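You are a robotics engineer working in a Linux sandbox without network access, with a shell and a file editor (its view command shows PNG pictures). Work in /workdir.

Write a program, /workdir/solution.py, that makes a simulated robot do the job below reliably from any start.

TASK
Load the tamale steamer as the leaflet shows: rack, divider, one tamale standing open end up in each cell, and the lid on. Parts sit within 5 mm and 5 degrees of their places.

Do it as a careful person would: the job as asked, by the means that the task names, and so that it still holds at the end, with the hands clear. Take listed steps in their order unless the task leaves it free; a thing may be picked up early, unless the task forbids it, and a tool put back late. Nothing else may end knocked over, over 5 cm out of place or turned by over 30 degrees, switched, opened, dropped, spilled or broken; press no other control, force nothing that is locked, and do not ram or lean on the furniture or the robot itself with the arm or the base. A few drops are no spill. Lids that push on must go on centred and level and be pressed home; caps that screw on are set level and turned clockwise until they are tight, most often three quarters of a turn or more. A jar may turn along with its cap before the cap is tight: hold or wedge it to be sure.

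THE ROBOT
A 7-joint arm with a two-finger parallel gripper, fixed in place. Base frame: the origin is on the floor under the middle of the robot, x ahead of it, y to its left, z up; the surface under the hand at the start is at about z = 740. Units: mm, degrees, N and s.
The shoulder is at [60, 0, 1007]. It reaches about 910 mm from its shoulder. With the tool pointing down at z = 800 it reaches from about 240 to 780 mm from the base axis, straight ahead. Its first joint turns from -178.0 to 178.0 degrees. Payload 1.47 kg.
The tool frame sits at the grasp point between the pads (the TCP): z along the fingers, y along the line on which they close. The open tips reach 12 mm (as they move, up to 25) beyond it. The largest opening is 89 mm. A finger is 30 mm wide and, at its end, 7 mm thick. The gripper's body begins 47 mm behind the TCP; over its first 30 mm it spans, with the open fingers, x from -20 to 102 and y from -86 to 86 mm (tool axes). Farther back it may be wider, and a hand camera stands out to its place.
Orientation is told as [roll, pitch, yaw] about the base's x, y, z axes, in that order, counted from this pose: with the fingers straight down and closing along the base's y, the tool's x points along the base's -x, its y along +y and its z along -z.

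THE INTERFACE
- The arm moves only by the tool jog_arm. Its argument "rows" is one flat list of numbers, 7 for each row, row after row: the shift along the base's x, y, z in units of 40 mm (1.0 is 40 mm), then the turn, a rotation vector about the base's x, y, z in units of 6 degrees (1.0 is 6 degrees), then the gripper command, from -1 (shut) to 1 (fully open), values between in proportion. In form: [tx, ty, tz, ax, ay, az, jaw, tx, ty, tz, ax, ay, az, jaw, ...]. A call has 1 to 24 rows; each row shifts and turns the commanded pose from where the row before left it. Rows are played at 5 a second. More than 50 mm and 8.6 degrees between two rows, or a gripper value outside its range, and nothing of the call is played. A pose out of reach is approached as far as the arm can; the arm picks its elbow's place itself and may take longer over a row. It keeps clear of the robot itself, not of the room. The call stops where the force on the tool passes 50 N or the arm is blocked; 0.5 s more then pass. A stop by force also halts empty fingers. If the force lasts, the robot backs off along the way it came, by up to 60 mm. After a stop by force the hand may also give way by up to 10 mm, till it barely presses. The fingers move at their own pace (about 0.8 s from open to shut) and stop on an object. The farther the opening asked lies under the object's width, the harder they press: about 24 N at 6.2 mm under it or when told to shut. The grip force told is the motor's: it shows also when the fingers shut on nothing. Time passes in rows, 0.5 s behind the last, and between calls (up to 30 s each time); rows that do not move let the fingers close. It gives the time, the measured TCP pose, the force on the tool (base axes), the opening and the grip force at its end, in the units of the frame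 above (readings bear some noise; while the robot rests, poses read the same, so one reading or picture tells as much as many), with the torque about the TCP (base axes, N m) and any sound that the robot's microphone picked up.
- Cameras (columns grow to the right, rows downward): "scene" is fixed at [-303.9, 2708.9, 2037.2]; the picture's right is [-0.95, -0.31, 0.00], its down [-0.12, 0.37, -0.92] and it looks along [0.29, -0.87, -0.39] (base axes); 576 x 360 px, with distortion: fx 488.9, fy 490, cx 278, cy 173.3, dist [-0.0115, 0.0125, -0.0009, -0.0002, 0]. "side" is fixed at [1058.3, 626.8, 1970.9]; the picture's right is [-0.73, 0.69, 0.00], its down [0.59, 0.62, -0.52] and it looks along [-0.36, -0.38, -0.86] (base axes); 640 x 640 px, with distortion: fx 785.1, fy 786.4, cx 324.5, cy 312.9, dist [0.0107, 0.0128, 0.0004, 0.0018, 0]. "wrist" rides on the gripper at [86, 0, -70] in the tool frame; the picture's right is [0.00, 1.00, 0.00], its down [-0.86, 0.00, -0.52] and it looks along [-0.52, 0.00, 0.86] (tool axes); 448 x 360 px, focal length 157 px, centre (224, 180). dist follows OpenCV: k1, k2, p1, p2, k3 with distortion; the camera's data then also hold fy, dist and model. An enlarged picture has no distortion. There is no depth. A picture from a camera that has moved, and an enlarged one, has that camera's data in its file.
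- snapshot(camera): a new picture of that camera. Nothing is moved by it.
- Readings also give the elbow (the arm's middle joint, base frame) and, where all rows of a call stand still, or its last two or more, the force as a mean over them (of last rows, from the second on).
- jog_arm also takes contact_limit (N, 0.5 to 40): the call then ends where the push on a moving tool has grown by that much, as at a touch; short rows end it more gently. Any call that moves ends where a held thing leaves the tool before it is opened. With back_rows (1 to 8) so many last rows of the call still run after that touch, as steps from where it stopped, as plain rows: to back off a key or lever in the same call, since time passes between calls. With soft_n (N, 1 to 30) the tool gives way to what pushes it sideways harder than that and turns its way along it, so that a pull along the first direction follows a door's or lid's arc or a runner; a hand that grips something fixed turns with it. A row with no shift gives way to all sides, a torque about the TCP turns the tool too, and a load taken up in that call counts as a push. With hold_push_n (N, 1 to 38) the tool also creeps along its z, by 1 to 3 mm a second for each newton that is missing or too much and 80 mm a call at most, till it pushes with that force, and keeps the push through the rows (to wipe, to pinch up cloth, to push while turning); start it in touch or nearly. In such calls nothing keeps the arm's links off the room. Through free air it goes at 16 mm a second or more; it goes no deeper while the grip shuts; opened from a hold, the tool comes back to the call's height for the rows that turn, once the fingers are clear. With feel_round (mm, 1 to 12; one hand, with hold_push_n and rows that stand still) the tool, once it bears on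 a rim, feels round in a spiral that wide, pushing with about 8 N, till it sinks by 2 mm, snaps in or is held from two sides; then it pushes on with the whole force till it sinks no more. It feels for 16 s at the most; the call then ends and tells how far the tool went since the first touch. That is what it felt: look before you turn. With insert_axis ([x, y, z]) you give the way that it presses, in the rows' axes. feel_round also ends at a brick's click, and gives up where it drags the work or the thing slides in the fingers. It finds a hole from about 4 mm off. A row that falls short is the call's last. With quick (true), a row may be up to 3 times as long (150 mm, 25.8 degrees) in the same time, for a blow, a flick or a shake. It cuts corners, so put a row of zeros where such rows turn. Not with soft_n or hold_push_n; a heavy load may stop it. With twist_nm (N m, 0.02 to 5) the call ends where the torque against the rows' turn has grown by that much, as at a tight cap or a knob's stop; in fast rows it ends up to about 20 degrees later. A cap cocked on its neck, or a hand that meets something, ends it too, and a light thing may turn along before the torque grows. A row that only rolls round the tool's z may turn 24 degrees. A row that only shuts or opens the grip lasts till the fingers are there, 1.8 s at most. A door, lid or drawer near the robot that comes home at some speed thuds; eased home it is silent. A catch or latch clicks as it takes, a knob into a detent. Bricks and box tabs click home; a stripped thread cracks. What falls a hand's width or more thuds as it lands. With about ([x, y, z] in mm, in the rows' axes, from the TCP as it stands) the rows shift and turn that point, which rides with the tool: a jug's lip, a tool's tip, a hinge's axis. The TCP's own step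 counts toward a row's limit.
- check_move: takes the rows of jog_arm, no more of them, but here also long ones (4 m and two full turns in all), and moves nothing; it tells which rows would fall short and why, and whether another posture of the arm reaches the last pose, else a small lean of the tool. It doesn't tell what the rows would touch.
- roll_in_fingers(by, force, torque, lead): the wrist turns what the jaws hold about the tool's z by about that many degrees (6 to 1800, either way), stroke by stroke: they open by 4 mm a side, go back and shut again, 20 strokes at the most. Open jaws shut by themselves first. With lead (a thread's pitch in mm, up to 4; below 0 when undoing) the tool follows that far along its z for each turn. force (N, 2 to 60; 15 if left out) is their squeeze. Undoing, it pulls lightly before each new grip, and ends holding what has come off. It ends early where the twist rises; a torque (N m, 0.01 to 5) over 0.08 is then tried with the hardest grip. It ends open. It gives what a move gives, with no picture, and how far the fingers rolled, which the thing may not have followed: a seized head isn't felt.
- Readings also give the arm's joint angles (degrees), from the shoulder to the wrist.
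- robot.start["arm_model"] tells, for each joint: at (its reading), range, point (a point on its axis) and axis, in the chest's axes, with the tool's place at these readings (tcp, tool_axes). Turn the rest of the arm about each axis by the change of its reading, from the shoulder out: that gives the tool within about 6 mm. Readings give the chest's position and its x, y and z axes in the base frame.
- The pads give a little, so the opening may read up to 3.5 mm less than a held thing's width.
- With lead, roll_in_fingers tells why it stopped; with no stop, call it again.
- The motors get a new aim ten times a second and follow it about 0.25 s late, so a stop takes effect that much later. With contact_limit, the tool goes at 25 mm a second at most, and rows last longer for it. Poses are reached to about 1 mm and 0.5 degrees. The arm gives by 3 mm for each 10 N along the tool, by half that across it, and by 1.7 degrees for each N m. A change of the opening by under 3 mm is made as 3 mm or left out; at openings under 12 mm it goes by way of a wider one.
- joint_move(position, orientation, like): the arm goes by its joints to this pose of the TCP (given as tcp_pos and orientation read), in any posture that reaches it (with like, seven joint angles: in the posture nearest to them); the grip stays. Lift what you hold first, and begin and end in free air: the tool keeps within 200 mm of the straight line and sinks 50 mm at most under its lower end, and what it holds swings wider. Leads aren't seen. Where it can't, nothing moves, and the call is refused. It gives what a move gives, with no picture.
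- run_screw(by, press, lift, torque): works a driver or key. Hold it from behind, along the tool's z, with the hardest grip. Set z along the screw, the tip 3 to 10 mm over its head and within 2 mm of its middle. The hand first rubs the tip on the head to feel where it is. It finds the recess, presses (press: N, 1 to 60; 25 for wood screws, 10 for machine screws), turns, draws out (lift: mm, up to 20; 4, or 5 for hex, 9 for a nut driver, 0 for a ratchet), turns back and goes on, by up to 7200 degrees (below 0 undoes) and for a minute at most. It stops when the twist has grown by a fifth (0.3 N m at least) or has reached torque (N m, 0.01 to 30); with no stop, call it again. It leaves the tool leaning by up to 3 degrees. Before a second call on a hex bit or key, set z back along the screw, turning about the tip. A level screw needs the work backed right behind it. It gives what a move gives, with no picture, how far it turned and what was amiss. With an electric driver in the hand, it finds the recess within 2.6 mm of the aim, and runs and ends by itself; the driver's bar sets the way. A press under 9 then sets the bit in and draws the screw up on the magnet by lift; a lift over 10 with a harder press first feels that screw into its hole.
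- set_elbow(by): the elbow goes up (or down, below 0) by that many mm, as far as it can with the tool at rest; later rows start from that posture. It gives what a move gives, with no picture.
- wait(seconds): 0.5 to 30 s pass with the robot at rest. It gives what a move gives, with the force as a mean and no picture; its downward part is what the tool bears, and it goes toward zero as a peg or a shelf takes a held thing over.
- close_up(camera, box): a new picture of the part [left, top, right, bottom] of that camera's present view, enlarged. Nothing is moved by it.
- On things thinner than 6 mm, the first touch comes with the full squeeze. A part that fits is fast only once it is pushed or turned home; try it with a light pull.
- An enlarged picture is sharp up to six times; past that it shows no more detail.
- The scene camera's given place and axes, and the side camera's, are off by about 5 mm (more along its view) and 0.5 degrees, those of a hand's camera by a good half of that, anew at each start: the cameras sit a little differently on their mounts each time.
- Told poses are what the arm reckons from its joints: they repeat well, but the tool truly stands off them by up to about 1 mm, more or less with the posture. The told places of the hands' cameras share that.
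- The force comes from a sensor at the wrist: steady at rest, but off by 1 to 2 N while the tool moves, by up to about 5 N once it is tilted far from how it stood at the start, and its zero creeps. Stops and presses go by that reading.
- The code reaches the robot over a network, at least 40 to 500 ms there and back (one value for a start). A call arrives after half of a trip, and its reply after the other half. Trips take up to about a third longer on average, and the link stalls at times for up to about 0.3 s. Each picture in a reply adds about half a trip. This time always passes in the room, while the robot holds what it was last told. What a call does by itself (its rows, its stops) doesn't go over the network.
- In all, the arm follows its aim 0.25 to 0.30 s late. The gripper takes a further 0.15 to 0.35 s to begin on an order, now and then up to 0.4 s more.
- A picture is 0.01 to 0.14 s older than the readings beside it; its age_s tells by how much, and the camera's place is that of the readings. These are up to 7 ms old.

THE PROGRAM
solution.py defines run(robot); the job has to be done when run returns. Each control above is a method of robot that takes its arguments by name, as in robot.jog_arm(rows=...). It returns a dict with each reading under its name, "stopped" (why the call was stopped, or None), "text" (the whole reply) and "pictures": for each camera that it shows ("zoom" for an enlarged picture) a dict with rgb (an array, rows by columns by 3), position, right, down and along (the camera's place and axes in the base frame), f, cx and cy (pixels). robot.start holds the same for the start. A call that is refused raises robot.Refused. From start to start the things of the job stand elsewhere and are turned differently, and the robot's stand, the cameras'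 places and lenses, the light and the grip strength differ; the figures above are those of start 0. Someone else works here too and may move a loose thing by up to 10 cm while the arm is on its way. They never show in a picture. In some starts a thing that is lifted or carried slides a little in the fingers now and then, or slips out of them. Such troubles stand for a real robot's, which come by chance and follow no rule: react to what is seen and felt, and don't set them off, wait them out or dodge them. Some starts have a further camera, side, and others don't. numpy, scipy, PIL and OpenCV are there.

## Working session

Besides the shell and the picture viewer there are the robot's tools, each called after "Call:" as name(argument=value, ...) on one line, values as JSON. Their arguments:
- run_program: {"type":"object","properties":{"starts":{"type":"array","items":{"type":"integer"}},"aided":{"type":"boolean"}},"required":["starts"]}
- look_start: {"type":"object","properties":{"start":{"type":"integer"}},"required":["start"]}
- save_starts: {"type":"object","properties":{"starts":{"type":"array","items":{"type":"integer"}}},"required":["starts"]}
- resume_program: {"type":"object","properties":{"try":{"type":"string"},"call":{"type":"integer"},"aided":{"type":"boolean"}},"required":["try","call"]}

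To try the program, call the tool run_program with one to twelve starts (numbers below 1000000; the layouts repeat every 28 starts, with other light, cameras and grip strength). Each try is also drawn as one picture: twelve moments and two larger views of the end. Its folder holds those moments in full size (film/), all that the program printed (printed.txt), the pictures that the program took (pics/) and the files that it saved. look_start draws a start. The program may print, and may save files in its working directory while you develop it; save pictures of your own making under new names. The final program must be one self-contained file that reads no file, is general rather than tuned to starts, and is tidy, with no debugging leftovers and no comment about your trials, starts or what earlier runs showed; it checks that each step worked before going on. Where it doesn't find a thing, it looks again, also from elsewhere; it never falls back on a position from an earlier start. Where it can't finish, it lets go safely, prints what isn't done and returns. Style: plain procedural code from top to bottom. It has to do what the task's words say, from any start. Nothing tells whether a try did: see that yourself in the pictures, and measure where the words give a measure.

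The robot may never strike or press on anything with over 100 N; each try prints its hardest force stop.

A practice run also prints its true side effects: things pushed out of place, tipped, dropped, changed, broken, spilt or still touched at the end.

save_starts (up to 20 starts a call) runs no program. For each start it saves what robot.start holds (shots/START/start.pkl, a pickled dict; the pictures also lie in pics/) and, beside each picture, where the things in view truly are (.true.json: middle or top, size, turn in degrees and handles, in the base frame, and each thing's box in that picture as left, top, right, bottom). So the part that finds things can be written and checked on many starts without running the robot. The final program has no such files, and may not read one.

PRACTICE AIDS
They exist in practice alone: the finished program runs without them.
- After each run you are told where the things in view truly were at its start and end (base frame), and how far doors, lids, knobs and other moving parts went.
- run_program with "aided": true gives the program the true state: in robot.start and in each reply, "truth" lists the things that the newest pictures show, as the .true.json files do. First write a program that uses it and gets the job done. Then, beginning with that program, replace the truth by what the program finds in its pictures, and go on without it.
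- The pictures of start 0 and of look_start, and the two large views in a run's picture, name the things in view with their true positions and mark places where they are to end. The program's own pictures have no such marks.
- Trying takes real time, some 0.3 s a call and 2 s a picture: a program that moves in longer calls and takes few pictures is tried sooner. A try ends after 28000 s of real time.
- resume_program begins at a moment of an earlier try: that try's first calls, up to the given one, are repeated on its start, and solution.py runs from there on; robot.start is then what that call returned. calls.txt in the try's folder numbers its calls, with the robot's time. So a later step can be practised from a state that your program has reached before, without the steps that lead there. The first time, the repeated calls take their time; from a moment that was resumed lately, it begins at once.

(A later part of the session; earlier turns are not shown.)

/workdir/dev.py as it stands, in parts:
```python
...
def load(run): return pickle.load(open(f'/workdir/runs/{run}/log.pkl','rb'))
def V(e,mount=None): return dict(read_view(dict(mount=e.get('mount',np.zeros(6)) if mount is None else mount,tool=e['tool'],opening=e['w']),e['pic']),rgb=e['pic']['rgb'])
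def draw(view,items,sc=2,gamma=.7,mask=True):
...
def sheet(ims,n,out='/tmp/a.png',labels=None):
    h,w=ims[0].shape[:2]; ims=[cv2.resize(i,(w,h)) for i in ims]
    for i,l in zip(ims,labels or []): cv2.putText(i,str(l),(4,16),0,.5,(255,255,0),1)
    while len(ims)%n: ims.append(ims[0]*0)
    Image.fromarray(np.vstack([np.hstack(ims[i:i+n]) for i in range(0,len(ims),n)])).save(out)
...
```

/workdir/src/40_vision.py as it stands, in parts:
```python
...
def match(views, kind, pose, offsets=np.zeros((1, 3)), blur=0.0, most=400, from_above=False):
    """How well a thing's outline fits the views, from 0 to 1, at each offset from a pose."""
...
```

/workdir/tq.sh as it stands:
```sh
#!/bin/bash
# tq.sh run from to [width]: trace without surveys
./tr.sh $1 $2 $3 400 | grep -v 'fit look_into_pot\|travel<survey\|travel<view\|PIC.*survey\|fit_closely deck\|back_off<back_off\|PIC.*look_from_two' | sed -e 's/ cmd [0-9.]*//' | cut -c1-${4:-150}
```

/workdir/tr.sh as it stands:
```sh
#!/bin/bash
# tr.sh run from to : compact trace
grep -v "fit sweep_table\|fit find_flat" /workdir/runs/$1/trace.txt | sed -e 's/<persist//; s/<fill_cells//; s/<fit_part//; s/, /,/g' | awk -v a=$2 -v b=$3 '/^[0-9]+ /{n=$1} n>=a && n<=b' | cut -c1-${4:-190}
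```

```bash
cd /workdir && cat src/dev_tail.py src/dev_drop.py /tmp/d.py dev.py; ls -d tries/* 2>/dev/null | tail -20; ls
```

```text
# ======================================================== development logging (not part of the final program)
import pickle, time, sys, traceback
_LOG=[]; _F=open('trace.txt','w'); _W={}
def _p(*a): print(*a,file=_F,flush=True)
def _truth(truth):
    out={}; k=0
    for t in truth or []:
        x,y,z=t['centre']; yaw=t['yaw']; n=t['name'].split()[-1]; f=t['foot_top_z'][0]
        if n=='tamale': out[f'tamale {k}']=upright(x,y,z,yaw)@turn('x',-t['tilt']); k+=1
        elif t['tilt']>8 and n in('rack','divider','lid'): out[n]=upright(x,y,z,yaw)@turn('x',-t['tilt'])@shift(0,0,-t['size'][2]/2)
        elif n=='divider': out[n]=upright(x,y,f,yaw+180)@shift(-4.35,0,0)
        elif n in('pot','rack','lid'): out[n]=upright(x,y,f,yaw)
    return out
class _Proxy:
    def __init__(s,r): s.r=r; s.start=r.start; s.Refused=r.Refused; s.n=0; s.truth=None
    def __getattr__(s,name):
        def call(**k):
            s.n+=1
            try: r=getattr(s.r,name)(**k)
            except s.Refused as e: _p(s.n,name,'REFUSED',e); raise
            w=_W['w']; who=sys._getframe(1); chain=[]
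            while who and len(chain)<3:
                if who.f_code.co_name not in('<lambda>','call','_wrapped','close_up','photograph'): chain.append(who.f_code.co_name)
                who=who.f_back
            if name=='close_up':
                s.truth=r.get('truth'); _LOG.append(dict(n=s.n,tag='<'.join(chain),pic=r['pictures']['zoom'],tool=w['tool'],w=w['opening'],truth=s.truth,held=w['held'],grip=w.get('grip'),things=dict(w['things']),mount=w['mount'],white=w['white'],packed=list(w['packed']),fits=[]))
                _p(s.n,'PIC',len(_LOG)-1,_LOG[-1]['tag'])
            else:
                _p(s.n,f"{r['time_s']:.1f}",'<'.join(chain),r['tcp_pos'],r['orientation'],'F',r['wrist_force'],'w',r['grip_width'],r['finger_force'],f"cmd {(w['jaw']+1)*44.4:.1f}",'q',np.round(r['joint angles']).astype(int).tolist(),(r['stopped'] or '')[:60],*[l for l in r['text'].split('\n') if any(x in l for x in('heard','leant','slid'))])
            return r
        return call
_best_fit=best_fit
def best_fit(views,kind,*a,**k):
    t0=time.process_time(); pose,q=_best_fit(views,kind,*a,**k); who=sys._getframe(1).f_code.co_name; s=''
    T=[v for n,v in _truth(_W['w']['robot'].truth).items() if kind_of(n)==kind.replace('deck','rack')]
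    if T:
        t=min(T,key=lambda v:np.linalg.norm(v[:3,3]-pose[:3,3])); ax=2 if tilt(t)>45 else 0
        per={'divider':CELL_ANGLE,'lid':1e-3}.get(kind,180 if ax==0 else 360)
        s=f"err {np.round(pose[:3,3]-t[:3,3],1).tolist()} yaw {wrap(heading(pose[:,ax])-heading(t[:,ax]),per):.1f} tilt {tilt(pose):.1f}/{tilt(t):.0f}"
    if who=='fit_closely' and 'search_poses' in (sys._getframe(3).f_code.co_name,sys._getframe(4).f_code.co_name): pass
    elif who!='search_poses' and (who!='sweep_table' or (q>.35 and kind not in('board','leaflet'))): _p('    fit',who,kind,f'q {q:.2f}',np.round(pose[:3,3],1).tolist(),s,f'{time.process_time()-t0:.1f}s')
    if _LOG: _LOG[-1]['fits'].append((who,kind,pose,q))
    return pose,q
_plan_move=plan_move
def plan_move(world,name):
    t0=time.process_time(); c=_plan_move(world,name)
    _p('    plan',name,c and (np.round(c[1][:3,3]).tolist(),'tilt',round(tilt(c[1])),'lean',round(180-tilt(c[0]))),f'{time.process_time()-t0:.1f}s'); return c
_note=note
def note(world,reply,aim=None): _W['w']=world; return _note(world,reply,aim)
_back_off=back_off
def back_off(world): _p('MISHAP',sys.exc_info()[1]); return _back_off(world)
_run=run
def run(robot):
    try: _run(_Proxy(robot))
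    except KeyError as e: print(e) if "dev stop" in str(e) else traceback.print_exc(file=sys.stdout)
    except Exception: traceback.print_exc(file=sys.stdout)
    _p('mount',_W['w']['mount'].round(2),'white',_W['w']['white'],_W['w']['squeezes']); pickle.dump(_LOG,open('log.pkl','wb'))
_search=search_poses
def search_poses(views,kind,g,p):
    pose,q=_search(views,kind,g,p); _p('    search',kind,len(g),f'q {q:.2f}',np.round(pose[:3,3]).tolist(),'tilt',round(tilt(pose)),'truth',[(t['centre'],t['tilt']) for t in _W['w']['robot'].truth or [] if t['name'].endswith(kind)]); return pose,q

_come=come_alongside
def come_alongside(world,tool):
    _come(world,tool); kind=kind_of(world['held']); order=['rack','divider','tamale','lid']
    D=_W.setdefault('drops',list(DROPS[int(world['things']['pot'][0,3]*977)%len(DROPS)] if isinstance(DROPS[0],list) else DROPS))
    D[:]=[d for d in D if order.index(d[0])>=order.index(kind)]
    if not D and STOP(world): _p('STOP'); raise KeyError('dev stop')
    if D and D[0][0]==kind and sum(seated(world,n) for n in tamales(world))>=(D[0][2:] or [0])[0]:
        d=D.pop(0)[1]; d=np.random.uniform(*d) if isinstance(d,tuple) else d
        c=world['things']['pot'][:2,3]; g=world['aim'].copy(); u=g[:2,3]-c; g[:2,3]=c+u/np.linalg.norm(u)*d
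        jog(world,g,30); _p('DROP',kind,round(d)); print('DROP',kind,round(d)); world['held']=None; set_opening(world,world['width']+8); set_opening(world,world['width']+8); raise Mishap('dropped')
DROPS=[('rack',(100,170)),('rack',(25,90)),('divider',(100,160)),('divider',(25,90))]
STOP=lambda w: True
import pickle, time, glob, sys
from PIL import Image
import numpy as np
np.set_printoptions(precision=2,suppress=True,linewidth=170)
for _f in sorted(glob.glob('/workdir/src/[0-9]*.py')): exec(compile(open(_f).read(),_f,'exec'))
inv=np.linalg.inv
def truth_things(truth):
    out={}; k=0
    for t in truth:
        x,y,z=t['centre']; yaw=t['yaw']; n=t['name'].split()[-1]; f=t['foot_top_z'][0]
        if n=='tamale': out[f'tamale {k}']=upright(x,y,z,yaw)@turn('x',-t['tilt']); k+=1
        elif n=='divider': out[n]=upright(x,y,f,yaw+180)@shift(-4.35,0,0)
        elif n=='leaflet': out[n]=upright(x,y,f,yaw+90)@shift(-96.5,0,0)
        elif n=='board': out[n]=upright(x,y,f,yaw+90)
        elif n in('pot','rack','lid'): out[n]=upright(x,y,f,yaw)
    return out
def near(T,P): return min([v for k,v in T.items() if 'tamale' in k],key=lambda v:np.linalg.norm(v[:3,3]-P[:3,3]))
def load(run): return pickle.load(open(f'/workdir/runs/{run}/log.pkl','rb'))
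def V(e,mount=None): return dict(read_view(dict(mount=e.get('mount',np.zeros(6)) if mount is None else mount,tool=e['tool'],opening=e['w']),e['pic']),rgb=e['pic']['rgb'])
def draw(view,items,sc=2,gamma=.7,mask=True):
    im=cv2.resize((255*(view['rgb']/255.)**gamma).astype(np.uint8),None,fx=sc,fy=sc,interpolation=cv2.INTER_CUBIC)
    if mask:
        for c in cv2.findContours(cv2.resize(view['free'],None,fx=sc,fy=sc).astype(np.uint8),cv2.RETR_LIST,cv2.CHAIN_APPROX_SIMPLE)[0]: cv2.polylines(im,[c],True,(255,0,255),1)
    for it in items:
        kind,pose=it[:2]; col=it[2] if len(it)>2 else (0,255,0)
        p=(project(view,outline(view,kind,pose))+.5+.5j)*sc-.5-.5j
        for a,b in p:
            a,b=a+(b-a)*.2,a+(b-a)*.8
            if max(abs(a),abs(b))<1e4: cv2.line(im,(int(a.real*16),int(a.imag*16)),(int(b.real*16),int(b.imag*16)),col,1,cv2.LINE_AA,4)
    return im
def sheet(ims,n,out='/tmp/a.png',labels=None):
    h,w=ims[0].shape[:2]; ims=[cv2.resize(i,(w,h)) for i in ims]
    for i,l in zip(ims,labels or []): cv2.putText(i,str(l),(4,16),0,.5,(255,255,0),1)
    while len(ims)%n: ims.append(ims[0]*0)
    Image.fromarray(np.vstack([np.hstack(ims[i:i+n]) for i in range(0,len(ims),n)])).save(out)
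def diff(A,B):
    D=inv(B)@A; return np.r_[D[:3,3],Rotation.from_matrix(D[:3,:3]).as_rotvec(degrees=True)]
def all_truth(run):
    T={}
    for e in load(run)[:4][::-1]: T.update({k:v for k,v in truth_things(e['truth']).items() if 'tamale' not in k})
    st=int(run.split('start')[1])%28
    for f in glob.glob(f'/workdir/shots/{st}/pics/*.true.json'):
        import json; j=json.load(open(f)); j=j if isinstance(j,list) else j.get('things',[])
        for k,v in truth_things([t for t in j if t['name'].split()[-1] in('board','leaflet')]).items(): T.setdefault(k,v)
    return T
RUNS=['009_start8','009_start1','010_start2']+[r.split('/')[-1] for r in sorted(glob.glob('/workdir/runs/011_*'))]
def cal_run(run):
    E=[e for e in load(run) if e['tag']=='rack']; views=[V(e) for e in E]; R=truth_things(E[0]['truth'])['rack']
    fits=[best_fit([v],'rack',[R@turn('z',a) for a in(-2,0,2)],grid(9,1.5),np.diag([5,5,5,1,1,3.]),keep=1,blur=1)[0] for v in views]
    m,p,r=calibrate({},views,fits); return m,diff(p,R),r
def fit_consts(kind,names,groups,freedom,reaches=(4,3,2,2,1.5,1.5)):
    G=globals(); x=np.array([G[n] for n in names],float); x0=x.copy(); n=len(x)
    def setp(x): G.update(zip(names,x))
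    for reach in reaches:
        A=np.eye(n)*.3; b=(x0-x)*.3; tot=[]
        for g in groups:
            setp(x); g[1]=refine(g[0],kind,g[1],freedom,(reach+2,reach)); H=np.zeros((n+len(freedom),)*2); H[n:,n:]=np.eye(len(freedom)); h=np.zeros(len(H))
            for v in g[0]:
                setp(x); pc=outline_from(v,kind,g[1]); m0,n0=pieces_in_view(v,apply(g[1],pc)); o,w=edge_offsets(v,m0,n0,reach); J=[]; tot.append([w.mean(),np.sqrt((w*o**2).sum()/(w.sum()+1e-9))])
                for i in range(n):
                    setp(x+.01*np.eye(n)[i]); m,_=pieces_in_view(v,apply(g[1],outline_from(v,kind,g[1]))); J.append(((m-m0)/n0).real/.01 if len(m)==len(m0) else 0*o)
                for f in freedom: J.append(((pieces_in_view(v,apply(nudge(g[1],f/100),pc))[0]-m0)/n0).real*100)
                J=np.array(J); H+=J*w@J.T; h+=J@(w*o)
            K=H[:n,n:]@inv(H[n:,n:]); A+=H[:n,:n]-K@H[n:,:n]; b+=h[:n]-K@h[n:]
        x=x+np.linalg.solve(A,b)
    setp(x); print(kind,dict(zip(names,x.round(2).tolist())),np.mean(tot,0),np.sqrt(np.diag(inv(A))))
def true_fallen(kind,views,truth):
    t=[t for t in truth if t['name'].split()[-1]==kind][0]; shape={'rack':'deck'}.get(kind,kind)
    mid=(4.35 if kind=='divider' else 0,0,t['size'][2]/2)
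    G=[shift(*t['centre'])@turn('z',a)@turn('y',t['tilt'])@turn('z',r)@shift(*-np.array(mid)) for a in range(0,360,5) for r in (np.arange(0,360,12) if kind=='divider' else [0])]
    return best_fit(views,shape,G,grid(2,2),ANY_WAY,keep=6)
def world_of(run,i=-1):
    e=load(run)[i]; st=pickle.load(open('/workdir/shots/%d/start.pkl'%(int(run.split('start')[1])%28),'rb'))
    e0=[x for x in load(run) if all(k in x['things'] for k in HOLDS)][0]
    return dict(arm=read_arm_model(st),things=dict(e['things']),places={k:e0['things'][k] for k in HOLDS},packed=list(e['packed']),opening=88.8,held=None,white=e['white'],mount=e['mount'])
__pycache__
dev.py
ed.py
fit_tamale.py
kin.py
lib0.py
m2.py
m3.py
m4.py
meas.py
mk.sh
pics
runs
shots
solution.py
src
src_old
start0
tq.sh
tr.sh
viz
```

```bash
cd /workdir && export OMP_NUM_THREADS=1 OPENBLAS_NUM_THREADS=1; ./tq.sh 018_start4 0 260 170 | head -150
```

```text
1 0.8 jog<run<run [400.7,-68.0,1099.7] [0.1,0.1,0.1] F [-0.1,0.1,0.1] w 88.8 0.1 q [-95,-54,48,116,38,103,128] 
8 16.2 travel<calibrate [446.9,-137.0,954.3] [-0.1,25.0,66.9] F [0.5,0.6,0.3] w 88.8 0.1 q [-10,-6,3,127,-26,68,118] 
9 PIC 3 calibrate<run
    fit fit_closely rack q 0.77 [438.9,-162.6,738.5] err [1.9,1.4,-1.5] yaw -0.6 tilt 0.4/0 0.2s
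10 17.9 travel<calibrate [439.0,-163.0,953.2] [0.0,0.1,66.6] F [0.0,-0.3,0.1] w 88.8 0.1 q [-23,-10,0,130,0,60,90] 
11 PIC 4 calibrate<run
    fit fit_closely rack q 0.73 [438.8,-162.8,739.1] err [1.8,1.2,-0.9] yaw -0.6 tilt 0.3/0 0.1s
12 20.7 travel<calibrate [439.0,-163.4,953.8] [0.0,0.0,156.7] F [-0.1,-0.1,0.1] w 88.8 0.1 q [-21,-10,-2,130,0,60,0] 
13 PIC 5 calibrate<run
    fit fit_closely rack q 0.72 [436.6,-159.8,739.3] err [-0.4,4.2,-0.7] yaw -0.6 tilt 0.2/0 0.1s
14 23.6 travel<calibrate [436.3,-160.1,954.4] [-0.1,0.1,-113.0] F [-0.1,-0.4,0.2] w 88.8 0.1 q [-24,-11,1,130,0,60,-90] 
15 PIC 6 calibrate<run
    fit fit_closely rack q 0.71 [434.4,-162.4,739.1] err [-2.6,1.6,-0.9] yaw -0.6 tilt 0.3/0 0.1s
16 25.2 travel<calibrate [425.0,-185.6,954.2] [0.0,25.0,-113.4] F [0.1,-1.1,0.3] w 88.8 0.0 q [-36,-6,-3,127,26,68,-117] 
17 PIC 7 calibrate<run
    fit fit_closely rack q 0.77 [435.7,-162.0,738.3] err [-1.3,2.0,-1.7] yaw -0.5 tilt 0.7/0 0.1s
    plan rack ([486.0,128.0,744.0],'tilt',0,'lean',0) 1.3s
29 49.2 travel<move [435.7,-157.9,964.0] [0.8,0.1,-161.0] F [-0.2,-0.1,0.2] w 88.8 0.1 q [-22,-12,-1,130,-1,61,-41] 
30 PIC 13 inspect<move
    fit fit_closely rack q 0.74 [437.0,-162.6,740.0] err [-0.0,1.4,-0.0] yaw -0.9 tilt 0.2/0 0.2s
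    plan rack ([486.0,128.0,744.0],'tilt',0,'lean',0) 1.3s
31 52.4 jog<travel<pick_up [436.2,-162.4,962.7] [0.3,0.0,-160.1] F [0.0,-0.4,0.3] w 88.8 0.1 q [-22,-11,-1,130,-1,61,-43] 
32 54.2 set_opening<pick_up<move [436.1,-162.6,962.9] [0.2,0.4,-160.1] F [0.1,-0.3,0.2] w 43.9 0.1 q [-22,-11,-1,130,0,61,-43] 
33 58.0 jog<take_hold<pick_up [435.9,-162.1,883.2] [0.2,0.3,-160.1] F [-0.2,-0.4,0.2] w 43.9 0.1 q [-22,-5,-2,137,0,47,-43] 
34 PIC 14 inspect<take_hold<pick_up
    fit fit_closely rack q 0.71 [436.8,-162.0,740.8] err [-0.2,2.0,0.8] yaw -0.9 tilt 0.3/0 0.1s
35 60.1 set_opening<take_hold<pick_up [435.9,-162.0,883.3] [0.2,0.4,-160.1] F [-0.7,-0.2,0.2] w 14.0 27.8 q [-22,-5,-2,137,0,47,-43] 
36 61.6 jog<pick_up<move [435.8,-162.3,933.1] [0.2,0.3,-160.1] F [-0.1,-0.1,-1.0] w 14.0 28.2 q [-21,-10,-2,133,0,56,-43] 
37 63.1 travel<come_alongside<come_alongside [544.3,-88.4,1061.0] [-0.1,-0.2,-159.6] F [-0.3,-0.2,-1.2] w 14.0 28.1 q [-15,3,5,98,0,79,-30] 
38 64.5 jog<come_alongside<put_down [516.7,13.1,1061.2] [-0.1,-0.2,-159.7] F [-0.4,-0.6,-1.2] w 14.0 27.5 q [-9,-4,10,106,1,78,-19] 
DROP rack 119
39 66.1 set_opening<come_alongside<put_down [517.0,13.2,1060.8] [-0.1,-0.1,-159.7] F [-0.2,-0.3,0.4] w 22.1 0.1 q [-9,-4,10,106,1,78,-19] 
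40 67.3 set_opening<come_alongside<put_down [517.0,13.2,1060.8] [-0.1,-0.1,-159.7] F [-0.2,-0.1,0.5] w 22.1 0.1 q [-9,-4,10,106,1,78,-19] 
MISHAP dropped
    search rack 184 q 0.19 [484.0,129.0,724.0] tilt 4 truth [([572.0,-136.0,786.0],125)]
    search rack 59 q 0.66 [585.0,-77.0,828.0] tilt 126 truth [([572.0,-136.0,786.0],125)]
    plan rack ([510.0,-147.0,740.0],'tilt',0,'lean',80) 0.3s
60 117.7 travel<move [556.3,-216.1,882.9] [-3.4,-46.4,82.5] F [0.0,-2.1,0.2] w 88.8 0.1 q [-40,35,-1,90,40,84,44] 
61 118.6 travel<move [555.6,-221.3,833.2] [0.1,-46.2,78.2] F [-0.3,-2.1,0.4] w 88.8 0.0 q [-39,40,-1,89,41,80,44] 
62 PIC 22 inspect<move
    fit fit_closely rack q 0.65 [584.9,-76.2,827.8] err [-5.8,117.5,-0.7] yaw 149.8 tilt 125.0/125 0.1s
    plan rack ([510.0,-147.0,740.0],'tilt',0,'lean',80) 0.4s
63 120.6 travel<pick_up<move [532.4,-213.7,832.6] [-16.3,-44.7,81.2] F [-0.2,-2.3,0.0] w 88.8 0.1 q [-41,27,0,111,53,65,30] 
64 122.3 set_opening<pick_up<move [532.6,-213.9,832.9] [-16.3,-44.7,81.1] F [-0.1,-2.3,-0.1] w 43.9 0.1 q [-41,27,0,111,53,65,31] 
65 126.2 jog<take_hold<pick_up [563.8,-164.4,778.7] [-16.3,-44.7,81.1] F [-0.1,-2.6,0.1] w 43.9 0.0 q [-37,33,3,112,59,56,28] 
66 128.1 set_opening<take_hold<pick_up [563.7,-164.1,778.8] [-16.4,-44.6,81.2] F [-0.1,-1.9,0.3] w 13.6 27.9 q [-37,33,3,112,59,56,28] 
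67 129.6 jog<pick_up<move [563.6,-164.4,828.1] [-16.6,-44.6,81.3] F [0.1,-2.3,-1.1] w 13.6 28.1 q [-37,27,3,113,56,59,32] 
68 132.4 travel<put_down<move [578.6,-142.8,889.4] [-64.5,8.0,178.6] F [0.0,-2.7,-0.9] w 13.6 27.8 q [-39,43,2,83,50,97,-54] 
69 134.8 travel<put_down<move [508.8,-160.9,942.2] [9.5,78.5,-58.5] F [-0.1,-1.8,-0.9] w 13.6 27.9 q [-39,61,1,52,43,135,-141] 
70 135.9 travel<put_down<move [514.3,-158.8,891.4] [0.6,80.0,-69.5] F [0.0,-2.3,-0.5] w 13.6 27.7 q [-40,65,1,52,42,132,-141] 
71 PIC 23 inspect_grip<put_down<move
    fit inspect_grip rack q 0.25 [510.1,-148.4,788.8] err [-0.9,-0.4,-0.2] yaw -41.7 tilt 0.2/0 0.1s
    fit inspect_grip rack q 0.28 [510.0,-148.7,787.2] err [-1.0,-0.7,-1.8] yaw -41.9 tilt 2.6/0 0.2s
MISHAP the rack is not in the fingers as it should be
73 139.7 travel<put_down<back_off [579.6,-140.0,870.2] [-64.5,6.2,178.5] F [-0.4,-2.5,-0.8] w 13.6 27.9 q [-37,45,1,83,50,96,-54] 
74 142.1 travel<put_down<back_off [563.2,-163.8,829.0] [-16.4,-44.5,81.1] F [0.0,-2.3,-1.1] w 13.6 27.7 q [-34,26,-1,113,58,60,32] 
75 PIC 24 inspect_grip<put_down<back_off
    fit inspect_grip rack q 0.13 [585.3,-76.2,878.3] err [-5.4,117.5,-0.1] yaw 150.0 tilt 124.9/125 0.1s
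    fit inspect_grip rack q 0.28 [584.7,-78.7,880.1] err [-6.1,115.0,1.6] yaw 150.0 tilt 126.4/125 0.2s
77 147.4 set_opening<let_go<back_off [563.4,-163.5,778.5] [-16.6,-44.6,81.4] F [0.0,-2.3,0.2] w 36.1 0.0 q [-34,33,0,112,60,57,27] 
78 149.4 jog<let_go<back_off [544.4,-156.6,866.9] [-16.5,-44.5,81.3] F [0.0,-2.1,0.0] w 36.1 0.1 q [-34,19,-2,118,56,62,34] 
    plan rack ([510.0,-147.0,740.0],'tilt',0,'lean',80) 0.4s
92 175.7 travel<move [546.8,-201.8,933.9] [-4.4,-46.5,83.8] F [0.0,-1.8,0.5] w 88.8 0.0 q [-38,28,-2,92,41,88,46] 
93 176.7 travel<move [549.0,-215.6,835.9] [2.6,-45.9,74.4] F [-0.6,-1.9,0.0] w 88.8 0.1 q [-39,38,-1,92,41,79,46] 
94 PIC 30 inspect<move
    fit fit_closely rack q 0.66 [584.7,-70.8,828.9] err [1.0,117.7,0.5] yaw 149.7 tilt 125.2/125 0.1s
    plan rack ([510.0,-147.0,740.0],'tilt',0,'lean',80) 0.4s
95 179.5 travel<pick_up<move [525.1,-205.2,834.3] [-17.1,-44.9,78.6] F [0.2,-2.3,-0.2] w 88.8 0.0 q [-42,24,1,116,56,62,30] 
96 181.3 set_opening<pick_up<move [525.1,-205.3,834.2] [-17.1,-44.9,78.5] F [0.2,-2.2,-0.2] w 43.9 0.0 q [-42,24,1,116,56,62,30] 
97 185.1 jog<take_hold<pick_up [558.8,-156.4,779.6] [-17.1,-44.9,78.6] F [-0.2,-2.3,0.1] w 43.9 0.1 q [-37,31,5,116,62,53,27] 
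98 186.9 set_opening<take_hold<pick_up [558.7,-156.6,779.6] [-17.1,-44.9,78.6] F [-0.4,-2.3,0.1] w 13.6 28.1 q [-37,31,5,116,62,53,27] 
99 188.3 jog<pick_up<move [558.5,-156.5,829.4] [-16.5,-44.9,78.1] F [0.0,-2.2,-1.1] w 13.6 27.2 q [-37,24,4,117,59,56,33] 
100 190.8 travel<put_down<move [582.8,-137.3,892.8] [-65.2,8.4,177.2] F [-0.1,-2.6,-1.4] w 13.6 27.8 q [-38,42,3,85,51,96,-54] 
101 193.3 travel<put_down<move [509.3,-160.9,941.6] [9.5,78.7,-58.2] F [0.4,-1.8,-0.8] w 13.6 28.1 q [-39,61,1,51,43,136,-141] 
102 194.2 travel<put_down<move [514.3,-159.4,893.0] [0.8,79.9,-69.0] F [0.2,-2.3,-0.7] w 13.6 28.4 q [-39,65,1,52,43,132,-141] 
103 PIC 31 inspect_grip<put_down<move
    fit inspect_grip rack q 0.28 [509.8,-148.7,791.1] err [-0.2,-0.7,0.1] yaw 69.4 tilt 0.1/0 0.1s
    fit inspect_grip rack q 0.28 [508.6,-146.5,786.8] err [-1.4,1.5,-4.2] yaw 69.2 tilt 5.8/0 0.2s
MISHAP the rack is not in the fingers as it should be
105 198.1 travel<put_down<back_off [585.1,-135.5,874.3] [-65.3,6.6,176.9] F [0.2,-2.5,-1.1] w 13.6 27.4 q [-37,44,1,84,52,95,-54] 
106 200.6 travel<put_down<back_off [558.5,-156.6,829.4] [-16.8,-44.6,78.5] F [-0.1,-2.4,-1.5] w 13.6 28.1 q [-33,24,0,117,61,57,32] 
107 PIC 32 inspect_grip<put_down<back_off
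    fit inspect_grip rack q 0.26 [585.5,-70.7,878.8] err [0.8,117.8,1.4] yaw 149.7 tilt 125.0/125 0.1s
    fit inspect_grip rack q 0.28 [584.6,-73.3,879.1] err [-0.1,115.3,1.7] yaw 150.0 tilt 126.4/125 0.2s
109 205.9 set_opening<let_go<back_off [558.7,-156.9,779.6] [-17.2,-44.9,78.8] F [0.0,-2.3,-0.1] w 43.9 0.1 q [-34,31,0,116,64,55,26] 
110 207.9 jog<let_go<back_off [540.8,-148.9,867.5] [-16.7,-44.5,78.3] F [-0.3,-2.3,0.0] w 43.9 0.0 q [-33,16,-2,121,59,59,35] 
    plan rack ([510.0,-147.0,740.0],'tilt',0,'lean',80) 0.4s
124 233.2 travel<move [466.9,76.0,1043.5] [0.2,0.1,-87.8] F [0.1,-0.4,0.0] w 88.3 0.0 q [11,-13,0,118,0,75,-82] 
125 236.9 travel<move [536.0,-196.1,925.1] [-27.7,-43.5,89.5] F [-0.1,-2.6,0.0] w 88.3 0.0 q [-39,14,-2,116,56,68,29] 
126 237.9 travel<move [525.5,-206.0,833.9] [-17.2,-44.9,78.8] F [0.2,-2.2,-0.4] w 88.3 0.1 q [-39,24,-3,116,57,63,29] 
127 PIC 38 inspect<move
    fit fit_closely rack q 0.06 [592.9,-72.2,830.2] err [64.5,113.9,1.8] yaw 155.9 tilt 124.0/125 0.1s
MISHAP the rack is not where it should be
    search rack 184 q 0.19 [484.0,129.0,724.0] tilt 2 truth [([520.0,-126.0,786.0],125)]
    search rack 59 q 0.63 [496.0,-70.0,828.0] tilt 126 truth [([520.0,-126.0,786.0],125)]
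    plan rack ([510.0,-147.0,740.0],'tilt',0,'lean',80) 0.3s
147 286.8 travel<move [559.9,-203.0,831.9] [3.2,-46.6,113.1] F [-0.4,-1.0,0.8] w 88.3 0.1 q [-33,61,0,51,23,109,32] 
148 PIC 46 inspect<move
    fit fit_closely rack q 0.67 [496.3,-69.4,829.8] err [-32.2,116.6,1.4] yaw -163.9 tilt 125.3/125 0.1s
    plan rack ([510.0,-147.0,740.0],'tilt',0,'lean',80) 0.3s
149 289.5 travel<pick_up<move [538.6,-210.3,835.0] [-14.3,-45.1,117.2] F [-0.4,-1.9,0.7] w 88.3 0.0 q [-38,46,0,78,31,93,22] 
150 291.5 set_opening<pick_up<move [538.6,-210.3,835.0] [-14.3,-45.1,117.2] F [-0.2,-1.8,0.7] w 43.7 0.0 q [-38,46,0,78,31,93,22] 
151 295.4 jog<take_hold<pick_up [530.6,-151.3,779.6] [-14.3,-45.1,117.3] F [-0.2,-1.7,0.4] w 43.7 0.1 q [-34,43,2,92,33,81,19] 
152 297.2 set_opening<take_hold<pick_up [530.6,-151.6,779.7] [-14.3,-45.1,117.2] F [-0.6,-1.9,0.3] w 13.6 28.1 q [-34,43,2,92,33,81,19] 
153 298.6 jog<pick_up<move [530.3,-151.6,829.3] [-14.2,-45.0,117.2] F [-0.3,-1.7,-1.2] w 13.6 27.9 q [-35,38,1,92,33,85,22] 
154 301.1 travel<put_down<move [522.5,-147.9,879.1] [-63.3,6.2,-171.0] F [-0.2,-2.6,-0.6] w 13.6 28.3 q [-39,42,1,84,41,103,-60] 
155 303.5 travel<put_down<move [507.6,-158.8,940.4] [13.6,78.7,-69.8] F [0.0,-2.6,-0.9] w 13.6 28.2 q [-43,47,0,76,49,121,-143] 
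156 304.4 travel<put_down<move [511.6,-159.0,892.0] [-0.3,80.0,-85.2] F [-0.1,-2.6,-0.7] w 13.6 28.3 q [-43,52,0,76,48,118,-143] 
157 PIC 47 inspect_grip<put_down<move
    fit inspect_grip rack q 0.30 [509.6,-147.5,790.4] err [-0.4,-0.5,0.4] yaw -41.6 tilt 0.2/0 0.1s
    fit inspect_grip rack q 0.31 [509.1,-147.5,790.6] err [-0.9,-0.5,0.6] yaw -41.9 tilt 0.4/0 0.1s
MISHAP a place is out of the arm's reach
159 309.1 travel<put_down<back_off [531.8,-156.5,869.4] [-64.3,-36.0,127.1] F [0.0,-3.3,-1.2] w 13.6 27.9 q [-43,25,-1,120,73,77,-16] 
160 310.0 travel<put_down<back_off [522.7,-152.3,825.9] [-62.0,-40.5,125.1] F [0.1,-3.3,-1.5] w 13.6 28.1 q [-43,30,-1,120,73,76,-16] 
161 PIC 48 inspect_grip<put_down<back_off
    fit inspect_grip rack q 0.29 [496.7,-69.6,879.9] err [7.8,106.8,2.5] yaw -124.0 tilt 125.4/125 0.1s
    fit inspect_grip rack q 0.30 [497.3,-64.9,880.8] err [8.5,111.6,3.4] yaw -128.3 tilt 122.8/125 0.1s
162 312.1 travel<put_down<back_off [529.9,-151.7,830.1] [-16.0,-45.1,117.8] F [-0.3,-1.8,-0.8] w 13.6 27.4 q [-34,37,0,94,35,85,20] 
163 314.5 jog<lower<put_down [529.6,-152.1,787.0] [-16.1,-45.1,117.8] F [-0.6,-2.0,-0.8] w 13.6 28.0 q [-33,42,0,94,35,81,18] 
164 316.9 jog<lower<put_down [529.8,-151.8,779.6] [-16.1,-45.1,117.8] F [-0.3,-1.7,0.8] w 13.6 28.1 q [-33,43,0,93,35,80,18] stopped in row 9: the force on the tool chang
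165 318.8 set_opening<let_go<put_down [529.8,-151.8,779.6] [-16.1,-45.1,117.9] F [-0.2,-1.6,0.5] w 43.7 0.0 q [-33,43,0,93,35,80,18] 
166 320.6 jog<let_go<put_down [513.1,-157.1,867.8] [-16.1,-45.0,117.8] F [-0.4,-1.8,0.6] w 43.7 0.0 q [-34,32,-1,96,34,88,21] 
    plan rack ([510.0,-147.0,740.0],'tilt',0,'lean',80) 0.4s
180 349.3 travel<move [528.0,-198.3,936.3] [-18.1,-43.3,123.3] F [-0.2,-1.7,0.4] w 88.8 0.1 q [-38,35,0,79,31,101,22] 
181 350.3 travel<move [538.6,-211.1,836.0] [-14.1,-45.2,117.0] F [-0.6,-2.0,0.1] w 88.8 0.0 q [-37,46,-1,78,32,94,22] 
182 PIC 54 inspect<move
    fit fit_closely rack q 0.64 [481.6,-69.6,828.6] err [-28.5,117.0,0.2] yaw -156.2 tilt 125.5/125 0.1s
    plan rack ([510.0,-147.0,740.0],'tilt',0,'lean',80) 0.4s
183 352.0 jog<travel<pick_up [533.7,-207.1,834.7] [-9.5,-45.3,117.8] F [-0.6,-2.0,0.0] w 88.8 0.0 q [-36,47,-2,75,28,96,23] 
184 354.0 set_opening<pick_up<move [533.6,-207.0,834.6] [-9.1,-45.3,117.6] F [-0.4,-1.5,0.2] w 43.9 0.0 q [-35,47,-2,75,28,96,23] 
185 357.8 jog<take_hold<pick_up [519.4,-150.5,779.3] [-9.1,-45.3,117.6] F [-0.1,-1.5,0.7] w 43.9 0.0 q [-32,44,-1,90,30,84,20] 
186 359.6 set_opening<take_hold<pick_up [519.4,-150.6,779.4] [-9.1,-45.3,117.6] F [-0.5,-1.5,0.6] w 13.6 28.0 q [-32,44,-1,90,30,84,20] 
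187 361.0 jog<pick_up<move [519.5,-150.9,829.8] [-9.1,-45.1,117.6] F [-0.4,-1.4,-1.1] w 13.6 27.7 q [-32,39,-1,90,30,88,23] 
188 363.4 travel<put_down<move [518.9,-147.2,879.2] [-62.7,4.4,-166.1] F [-0.1,-2.0,-1.1] w 13.6 27.8 q [-36,45,-1,80,38,107,-60] 
189 365.8 travel<put_down<move [507.4,-159.4,941.4] [13.2,78.6,-65.1] F [0.2,-2.3,-0.9] w 13.6 28.0 q [-41,51,-1,69,47,126,-143] 
190 366.7 travel<put_down<move [512.5,-159.5,892.1] [-0.8,79.9,-80.9] F [0.0,-2.6,-0.5] w 13.6 28.1 q [-41,56,-1,69,47,122,-143] 
191 PIC 55 inspect_grip<put_down<move
    fit inspect_grip rack q 0.24 [509.5,-148.8,789.7] err [-1.5,0.2,-0.3] yaw -70.1 tilt 0.4/0 0.1s
    fit inspect_grip rack q 0.24 [509.2,-148.3,787.7] err [-1.8,0.7,-2.3] yaw -70.0 tilt 2.6/0 0.1s
MISHAP the rack is not in the fingers as it should be
193 369.0 travel<put_down<back_off [506.6,-157.3,956.7] [12.2,78.5,-65.7] F [0.0,-2.4,-0.3] w 13.6 27.9 q [-42,49,1,69,47,126,-142] 
194 371.4 travel<put_down<back_off [518.5,-145.9,887.0] [-62.7,4.4,-166.2] F [-0.3,-2.0,-0.7] w 13.6 28.2 q [-38,44,1,80,38,107,-60] 
195 373.8 travel<put_down<back_off [519.6,-150.9,828.6] [-9.3,-45.2,118.0] F [-0.4,-1.6,-0.7] w 13.6 28.0 q [-32,39,-1,90,30,89,22] 
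196 PIC 56 inspect_grip<put_down<back_off
    fit inspect_grip rack q 0.18 [482.2,-69.1,878.4] err [-28.9,116.5,1.0] yaw -156.0 tilt 125.5/125 0.1s
    fit inspect_grip rack q 0.19 [484.2,-71.0,877.8] err [-26.9,114.6,0.3] yaw -154.7 tilt 129.5/125 0.1s
198 379.0 set_opening<let_go<back_off [519.5,-151.1,779.2] [-9.5,-45.2,118.1] F [-0.7,-1.7,0.2] w 43.9 0.1 q [-32,44,-1,90,30,84,20] 
199 381.0 jog<let_go<back_off [509.2,-154.8,868.9] [-9.4,-45.1,118.1] F [0.0,-1.7,0.2] w 43.9 0.0 q [-32,34,-1,91,29,92,23] 
    plan rack ([510.0,-147.0,740.0],'tilt',0,'lean',80) 0.3s
213 404.8 travel<move [464.1,76.8,1042.7] [0.0,0.0,-87.8] F [0.0,-0.6,-0.1] w 88.3 0.0 q [12,-13,-2,118,0,75,-81] 
```

```bash
cd /workdir && export OMP_NUM_THREADS=1 OPENBLAS_NUM_THREADS=1; cat > /tmp/t.py <<'E'
exec(open('/workdir/dev.py').read())
L=load('018_start4'); ims=[]
for i in (23,24,55):
    e=L[i]; v=V(e); p=e['fits'][0][2]
    ims+= [draw(v,[],1.3),draw(v,[('rack',p)],1.3)]
    print(i,match([v],'deck',p),match([v],'rack',p), e['pic']['rgb'].shape)
sheet(ims,2)
E
python3 /tmp/t.py
```

```text
23 [0.47] [0.25] (360, 448, 3)
24 [0.3] [0.13] (360, 448, 3)
55 [0.47] [0.24] (360, 448, 3)
```

View /tmp/a.png

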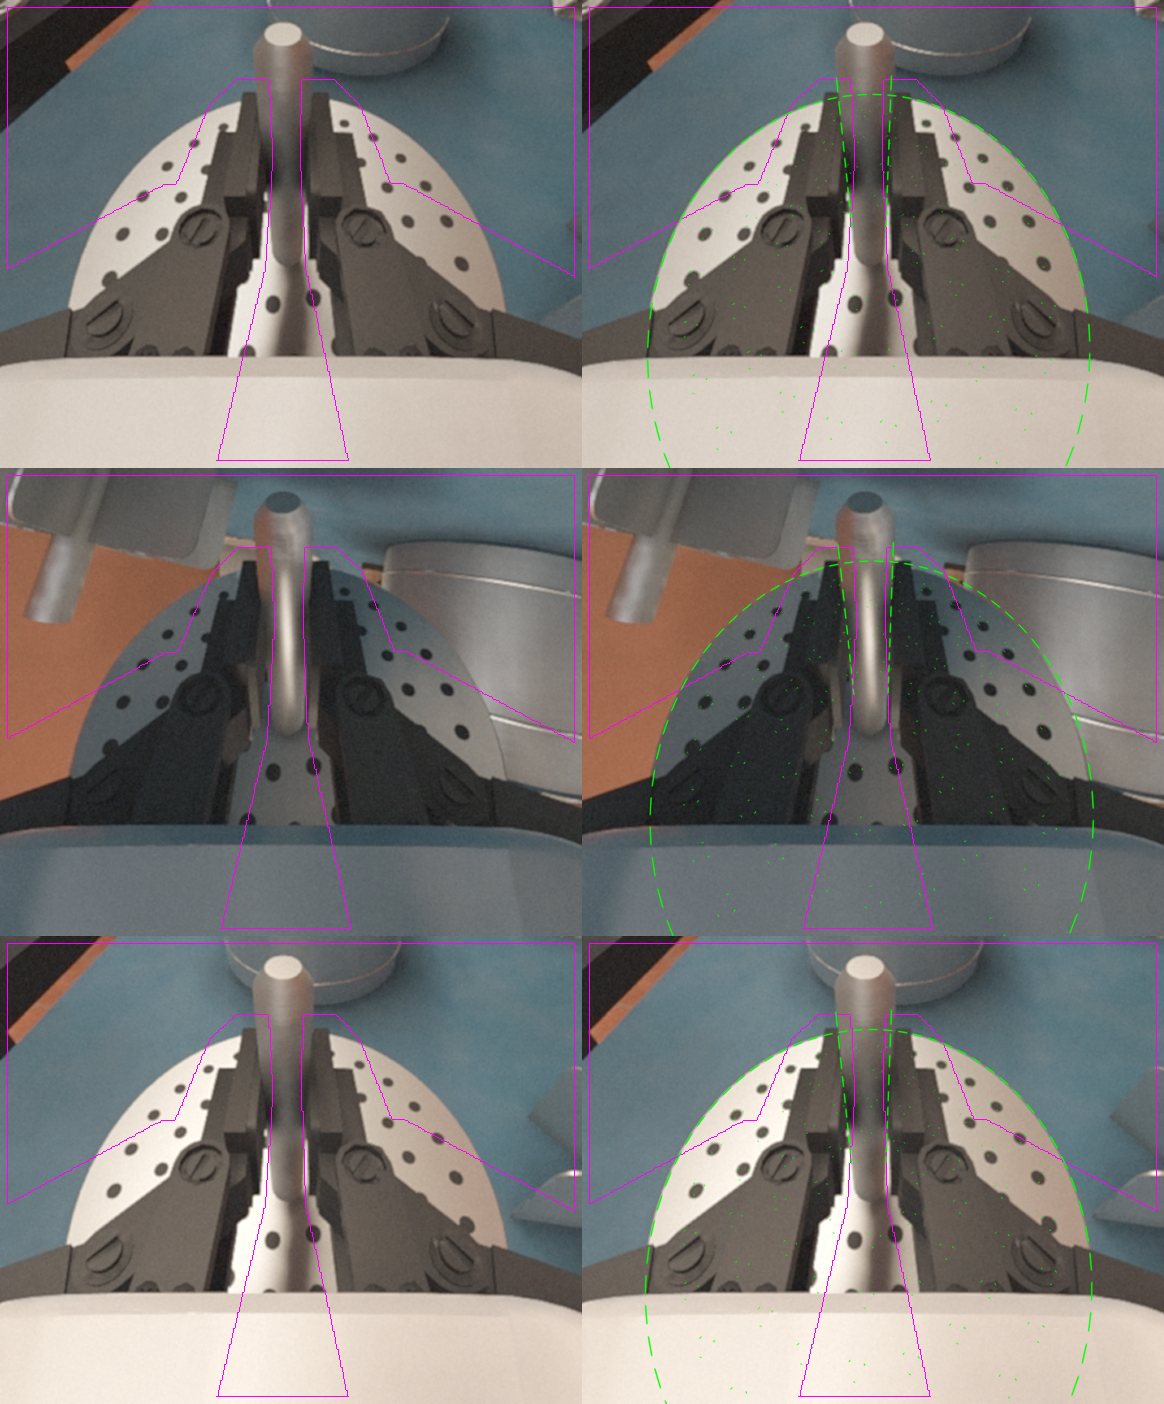

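```bash
cd /workdir && cat runs/018_start10/printed.txt | head -50; ./tq.sh 018_start10 36 700 200 | grep -n "DROP\|MISHAP\|search\|stopped\|heard\|plan" | cut -c1-200 | head -70; grep "fit look_into_pot pot" runs/018_start10/trace.txt
```

```text
DROP rack 153
Mishap: dropped.
DROP rack 83
Mishap: dropped.
Mishap: the rack is not to be seen.
Mishap: a place is out of the arm's reach.
Mishap: the rack is not in the fingers as it should be.
Mishap: the rack is not in the fingers as it should be.
Mishap: the rack is not in the fingers as it should be.
Mishap: the rack is not in the fingers as it should be.
Mishap: the rack is not in the fingers as it should be.
Mishap: the rack is not in the fingers as it should be.
Mishap: the rack is not in the fingers as it should be.
Mishap: the rack is not in the fingers as it should be.
Stopped, as it went wrong too often. Not done: rack, divider, tamales, lid.
5:DROP rack 153
8:MISHAP dropped
9:    search rack 184 q 0.19 [453.0,1.0,723.0] tilt 3 truth [([476.0,-236.0,786.0],125)]
10:    search rack 59 q 0.73 [487.0,-177.0,827.0] tilt 126 truth [([476.0,-236.0,786.0],125)]
11:    plan rack ([423.0,-300.0,740.0],'tilt',0,'lean',80) 0.3s
16:    plan rack ([423.0,-300.0,740.0],'tilt',0,'lean',80) 0.3s
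30:75 154.8 jog<lower<put_down [416.9,-310.0,841.2] [-0.5,80.1,-125.5] F [0.7,-1.2,-0.7] w 13.7 26.1 q [-69,46,1,97,57,101,-149] stopped in row 9: the force on the tool changed by as much a
33:    plan rack ([455.0,1.0,744.0],'tilt',0,'lean',0) 1.2s
39:    plan rack ([455.0,1.0,744.0],'tilt',0,'lean',0) 1.2s
50:DROP rack 83
53:MISHAP dropped
54:    search rack 184 q 0.15 [456.0,2.0,884.0] tilt 3 truth [([498.0,-72.0,949.0],0)]
55:    search rack 59 q 0.17 [449.0,-132.0,822.0] tilt 129 truth [([493.0,-73.0,949.0],0)]
56:    search rack 337 q 0.28 [502.0,-67.0,889.0] tilt 155 truth [([493.0,-73.0,949.0],0)]
57:    search rack 59 q 0.14 [596.0,-329.0,833.0] tilt 129 truth [([493.0,-73.0,949.0],0)]
58:    search rack 337 q 0.22 [653.0,-248.0,819.0] tilt 102 truth [([493.0,-73.0,949.0],0)]
59:    search rack 59 q 0.42 [490.0,-18.0,818.0] tilt 127 truth [([493.0,-73.0,949.0],0)]
60:    search rack 337 q 0.41 [501.0,-31.0,837.0] tilt 122 truth [([493.0,-73.0,949.0],0)]
61:MISHAP the rack is not to be seen
62:    search rack 184 q 0.15 [455.0,3.0,882.0] tilt 3 truth [([493.0,-73.0,949.0],0)]
63:    search rack 59 q 0.35 [502.0,-6.0,818.0] tilt 132 truth [([546.0,-186.0,786.0],125)]
64:    search rack 337 q 0.36 [501.0,-14.0,838.0] tilt 129 truth [([546.0,-186.0,786.0],125)]
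65:    search rack 59 q 0.69 [569.0,-129.0,825.0] tilt 126 truth [([546.0,-186.0,786.0],125)]
66:    plan rack ([423.0,-300.0,829.0],'tilt',125,'lean',90) 0.9s
70:    plan rack ([423.0,-300.0,829.0],'tilt',125,'lean',90) 0.7s
81:MISHAP a place is out of the arm's reach
89:165 396.1 jog<lower<put_down [480.5,-135.4,845.7] [-59.2,45.2,107.5] F [0.6,-0.4,0.8] w 3.1 23.1 q [-26,0,0,160,155,50,-131] stopped in row 8: the force on the tool changed by as much a
92:    plan rack ([423.0,-300.0,829.0],'tilt',125,'lean',90) 0.7s
96:    plan rack ([423.0,-300.0,829.0],'tilt',125,'lean',90) 0.7s
109:193 453.2 jog<lower<put_down [360.1,-345.1,878.2] [-39.3,-24.1,108.5] F [1.1,-0.4,-0.2] w 2.9 23.9 q [-66,17,-2,117,44,74,-11] stopped in row 9: the force on the tool changed by as much a
112:    plan rack ([423.0,-300.0,740.0],'tilt',0,'lean',80) 0.3s
117:    plan rack ([423.0,-300.0,740.0],'tilt',0,'lean',80) 0.2s
128:MISHAP the rack is not in the fingers as it should be
136:    plan rack ([423.0,-300.0,740.0],'tilt',0,'lean',80) 0.3s
142:    plan rack ([423.0,-300.0,740.0],'tilt',0,'lean',80) 0.2s
153:MISHAP the rack is not in the fingers as it should be
161:    plan rack ([423.0,-300.0,740.0],'tilt',0,'lean',80) 0.2s
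167:    plan rack ([423.0,-300.0,740.0],'tilt',0,'lean',80) 0.2s
178:MISHAP the rack is not in the fingers as it should be
186:    plan rack ([423.0,-300.0,740.0],'tilt',0,'lean',80) 0.2s
192:    plan rack ([423.0,-300.0,740.0],'tilt',0,'lean',80) 0.3s
204:MISHAP the rack is not in the fingers as it should be
213:    plan rack ([423.0,-300.0,740.0],'tilt',0,'lean',80) 0.2s
219:    plan rack ([423.0,-300.0,740.0],'tilt',0,'lean',80) 0.3s
231:MISHAP the rack is not in the fingers as it should be
240:    plan rack ([423.0,-300.0,740.0],'tilt',0,'lean',80) 0.3s
246:    plan rack ([423.0,-300.0,740.0],'tilt',0,'lean',80) 0.2s
257:MISHAP the rack is not in the fingers as it should be
265:    plan rack ([423.0,-300.0,740.0],'tilt',0,'lean',80) 0.2s
270:    plan rack ([423.0,-300.0,740.0],'tilt',0,'lean',80) 0.3s
282:MISHAP the rack is not in the fingers as it should be
291:410 880.6 jog<lower<put_down [355.4,-286.8,778.5] [-10.1,-45.3,6.4] F [0.3,0.2,-0.2] w 13.7 26.1 q [-50,8,-4,151,112,35,18] stopped in row 9: the force on the tool changed by as much a
294:    plan rack ([423.0,-300.0,740.0],'tilt',0,'lean',80) 0.3s
299:    plan rack ([423.0,-300.0,740.0],'tilt',0,'lean',80) 0.3s
311:MISHAP the rack is not in the fingers as it should be
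    fit look_into_pot pot q 0.53 [455.6, -0.0, 740.0] err [-0.4, -0.0, 0.0] yaw 0.6 tilt 0.0/0 0.1s
    fit look_into_pot pot q 0.63 [455.4, 1.4, 740.0] err [-0.6, 1.4, 0.0] yaw -0.4 tilt 0.0/0 0.1s
    fit look_into_pot pot q 0.46 [454.9, 1.8, 740.0] err [-1.1, 1.8, 0.0] yaw -0.6 tilt 0.0/0 0.1s
    fit look_into_pot pot q 0.45 [455.0, 1.8, 740.0] err [-1.0, 1.8, 0.0] yaw -3.5 tilt 0.0/0 0.1s
    fit look_into_pot pot q 0.56 [413.8, 37.2, 740.0] err [0.8, 0.2, 0.0] yaw -0.4 tilt 0.0/0 0.1s
    fit look_into_pot pot q 0.56 [413.5, 37.5, 740.0] err [0.5, 0.5, 0.0] yaw -0.6 tilt 0.0/0 0.1s
    fit look_into_pot pot q 0.58 [413.3, 37.4, 740.0] err [0.3, 0.4, 0.0] yaw -0.7 tilt 0.0/0 0.1s
    fit look_into_pot pot q 0.57 [413.3, 37.5, 740.0] err [0.3, 0.5, 0.0] yaw -0.6 tilt 0.0/0 0.1s
    fit look_into_pot pot q 0.58 [413.4, 37.4, 740.0] err [0.4, 0.4, 0.0] yaw -0.6 tilt 0.0/0 0.1s
    fit look_into_pot pot q 0.56 [413.2, 37.4, 740.0] err [0.2, 0.4, 0.0] yaw -0.6 tilt 0.0/0 0.1s
    fit look_into_pot pot q 0.57 [413.3, 37.6, 740.0] err [0.3, 0.6, 0.0] yaw -0.6 tilt 0.0/0 0.1s
    fit look_into_pot pot q 0.57 [413.4, 37.4, 740.0] err [0.4, 0.4, 0.0] yaw -0.6 tilt 0.0/0 0.1s
```

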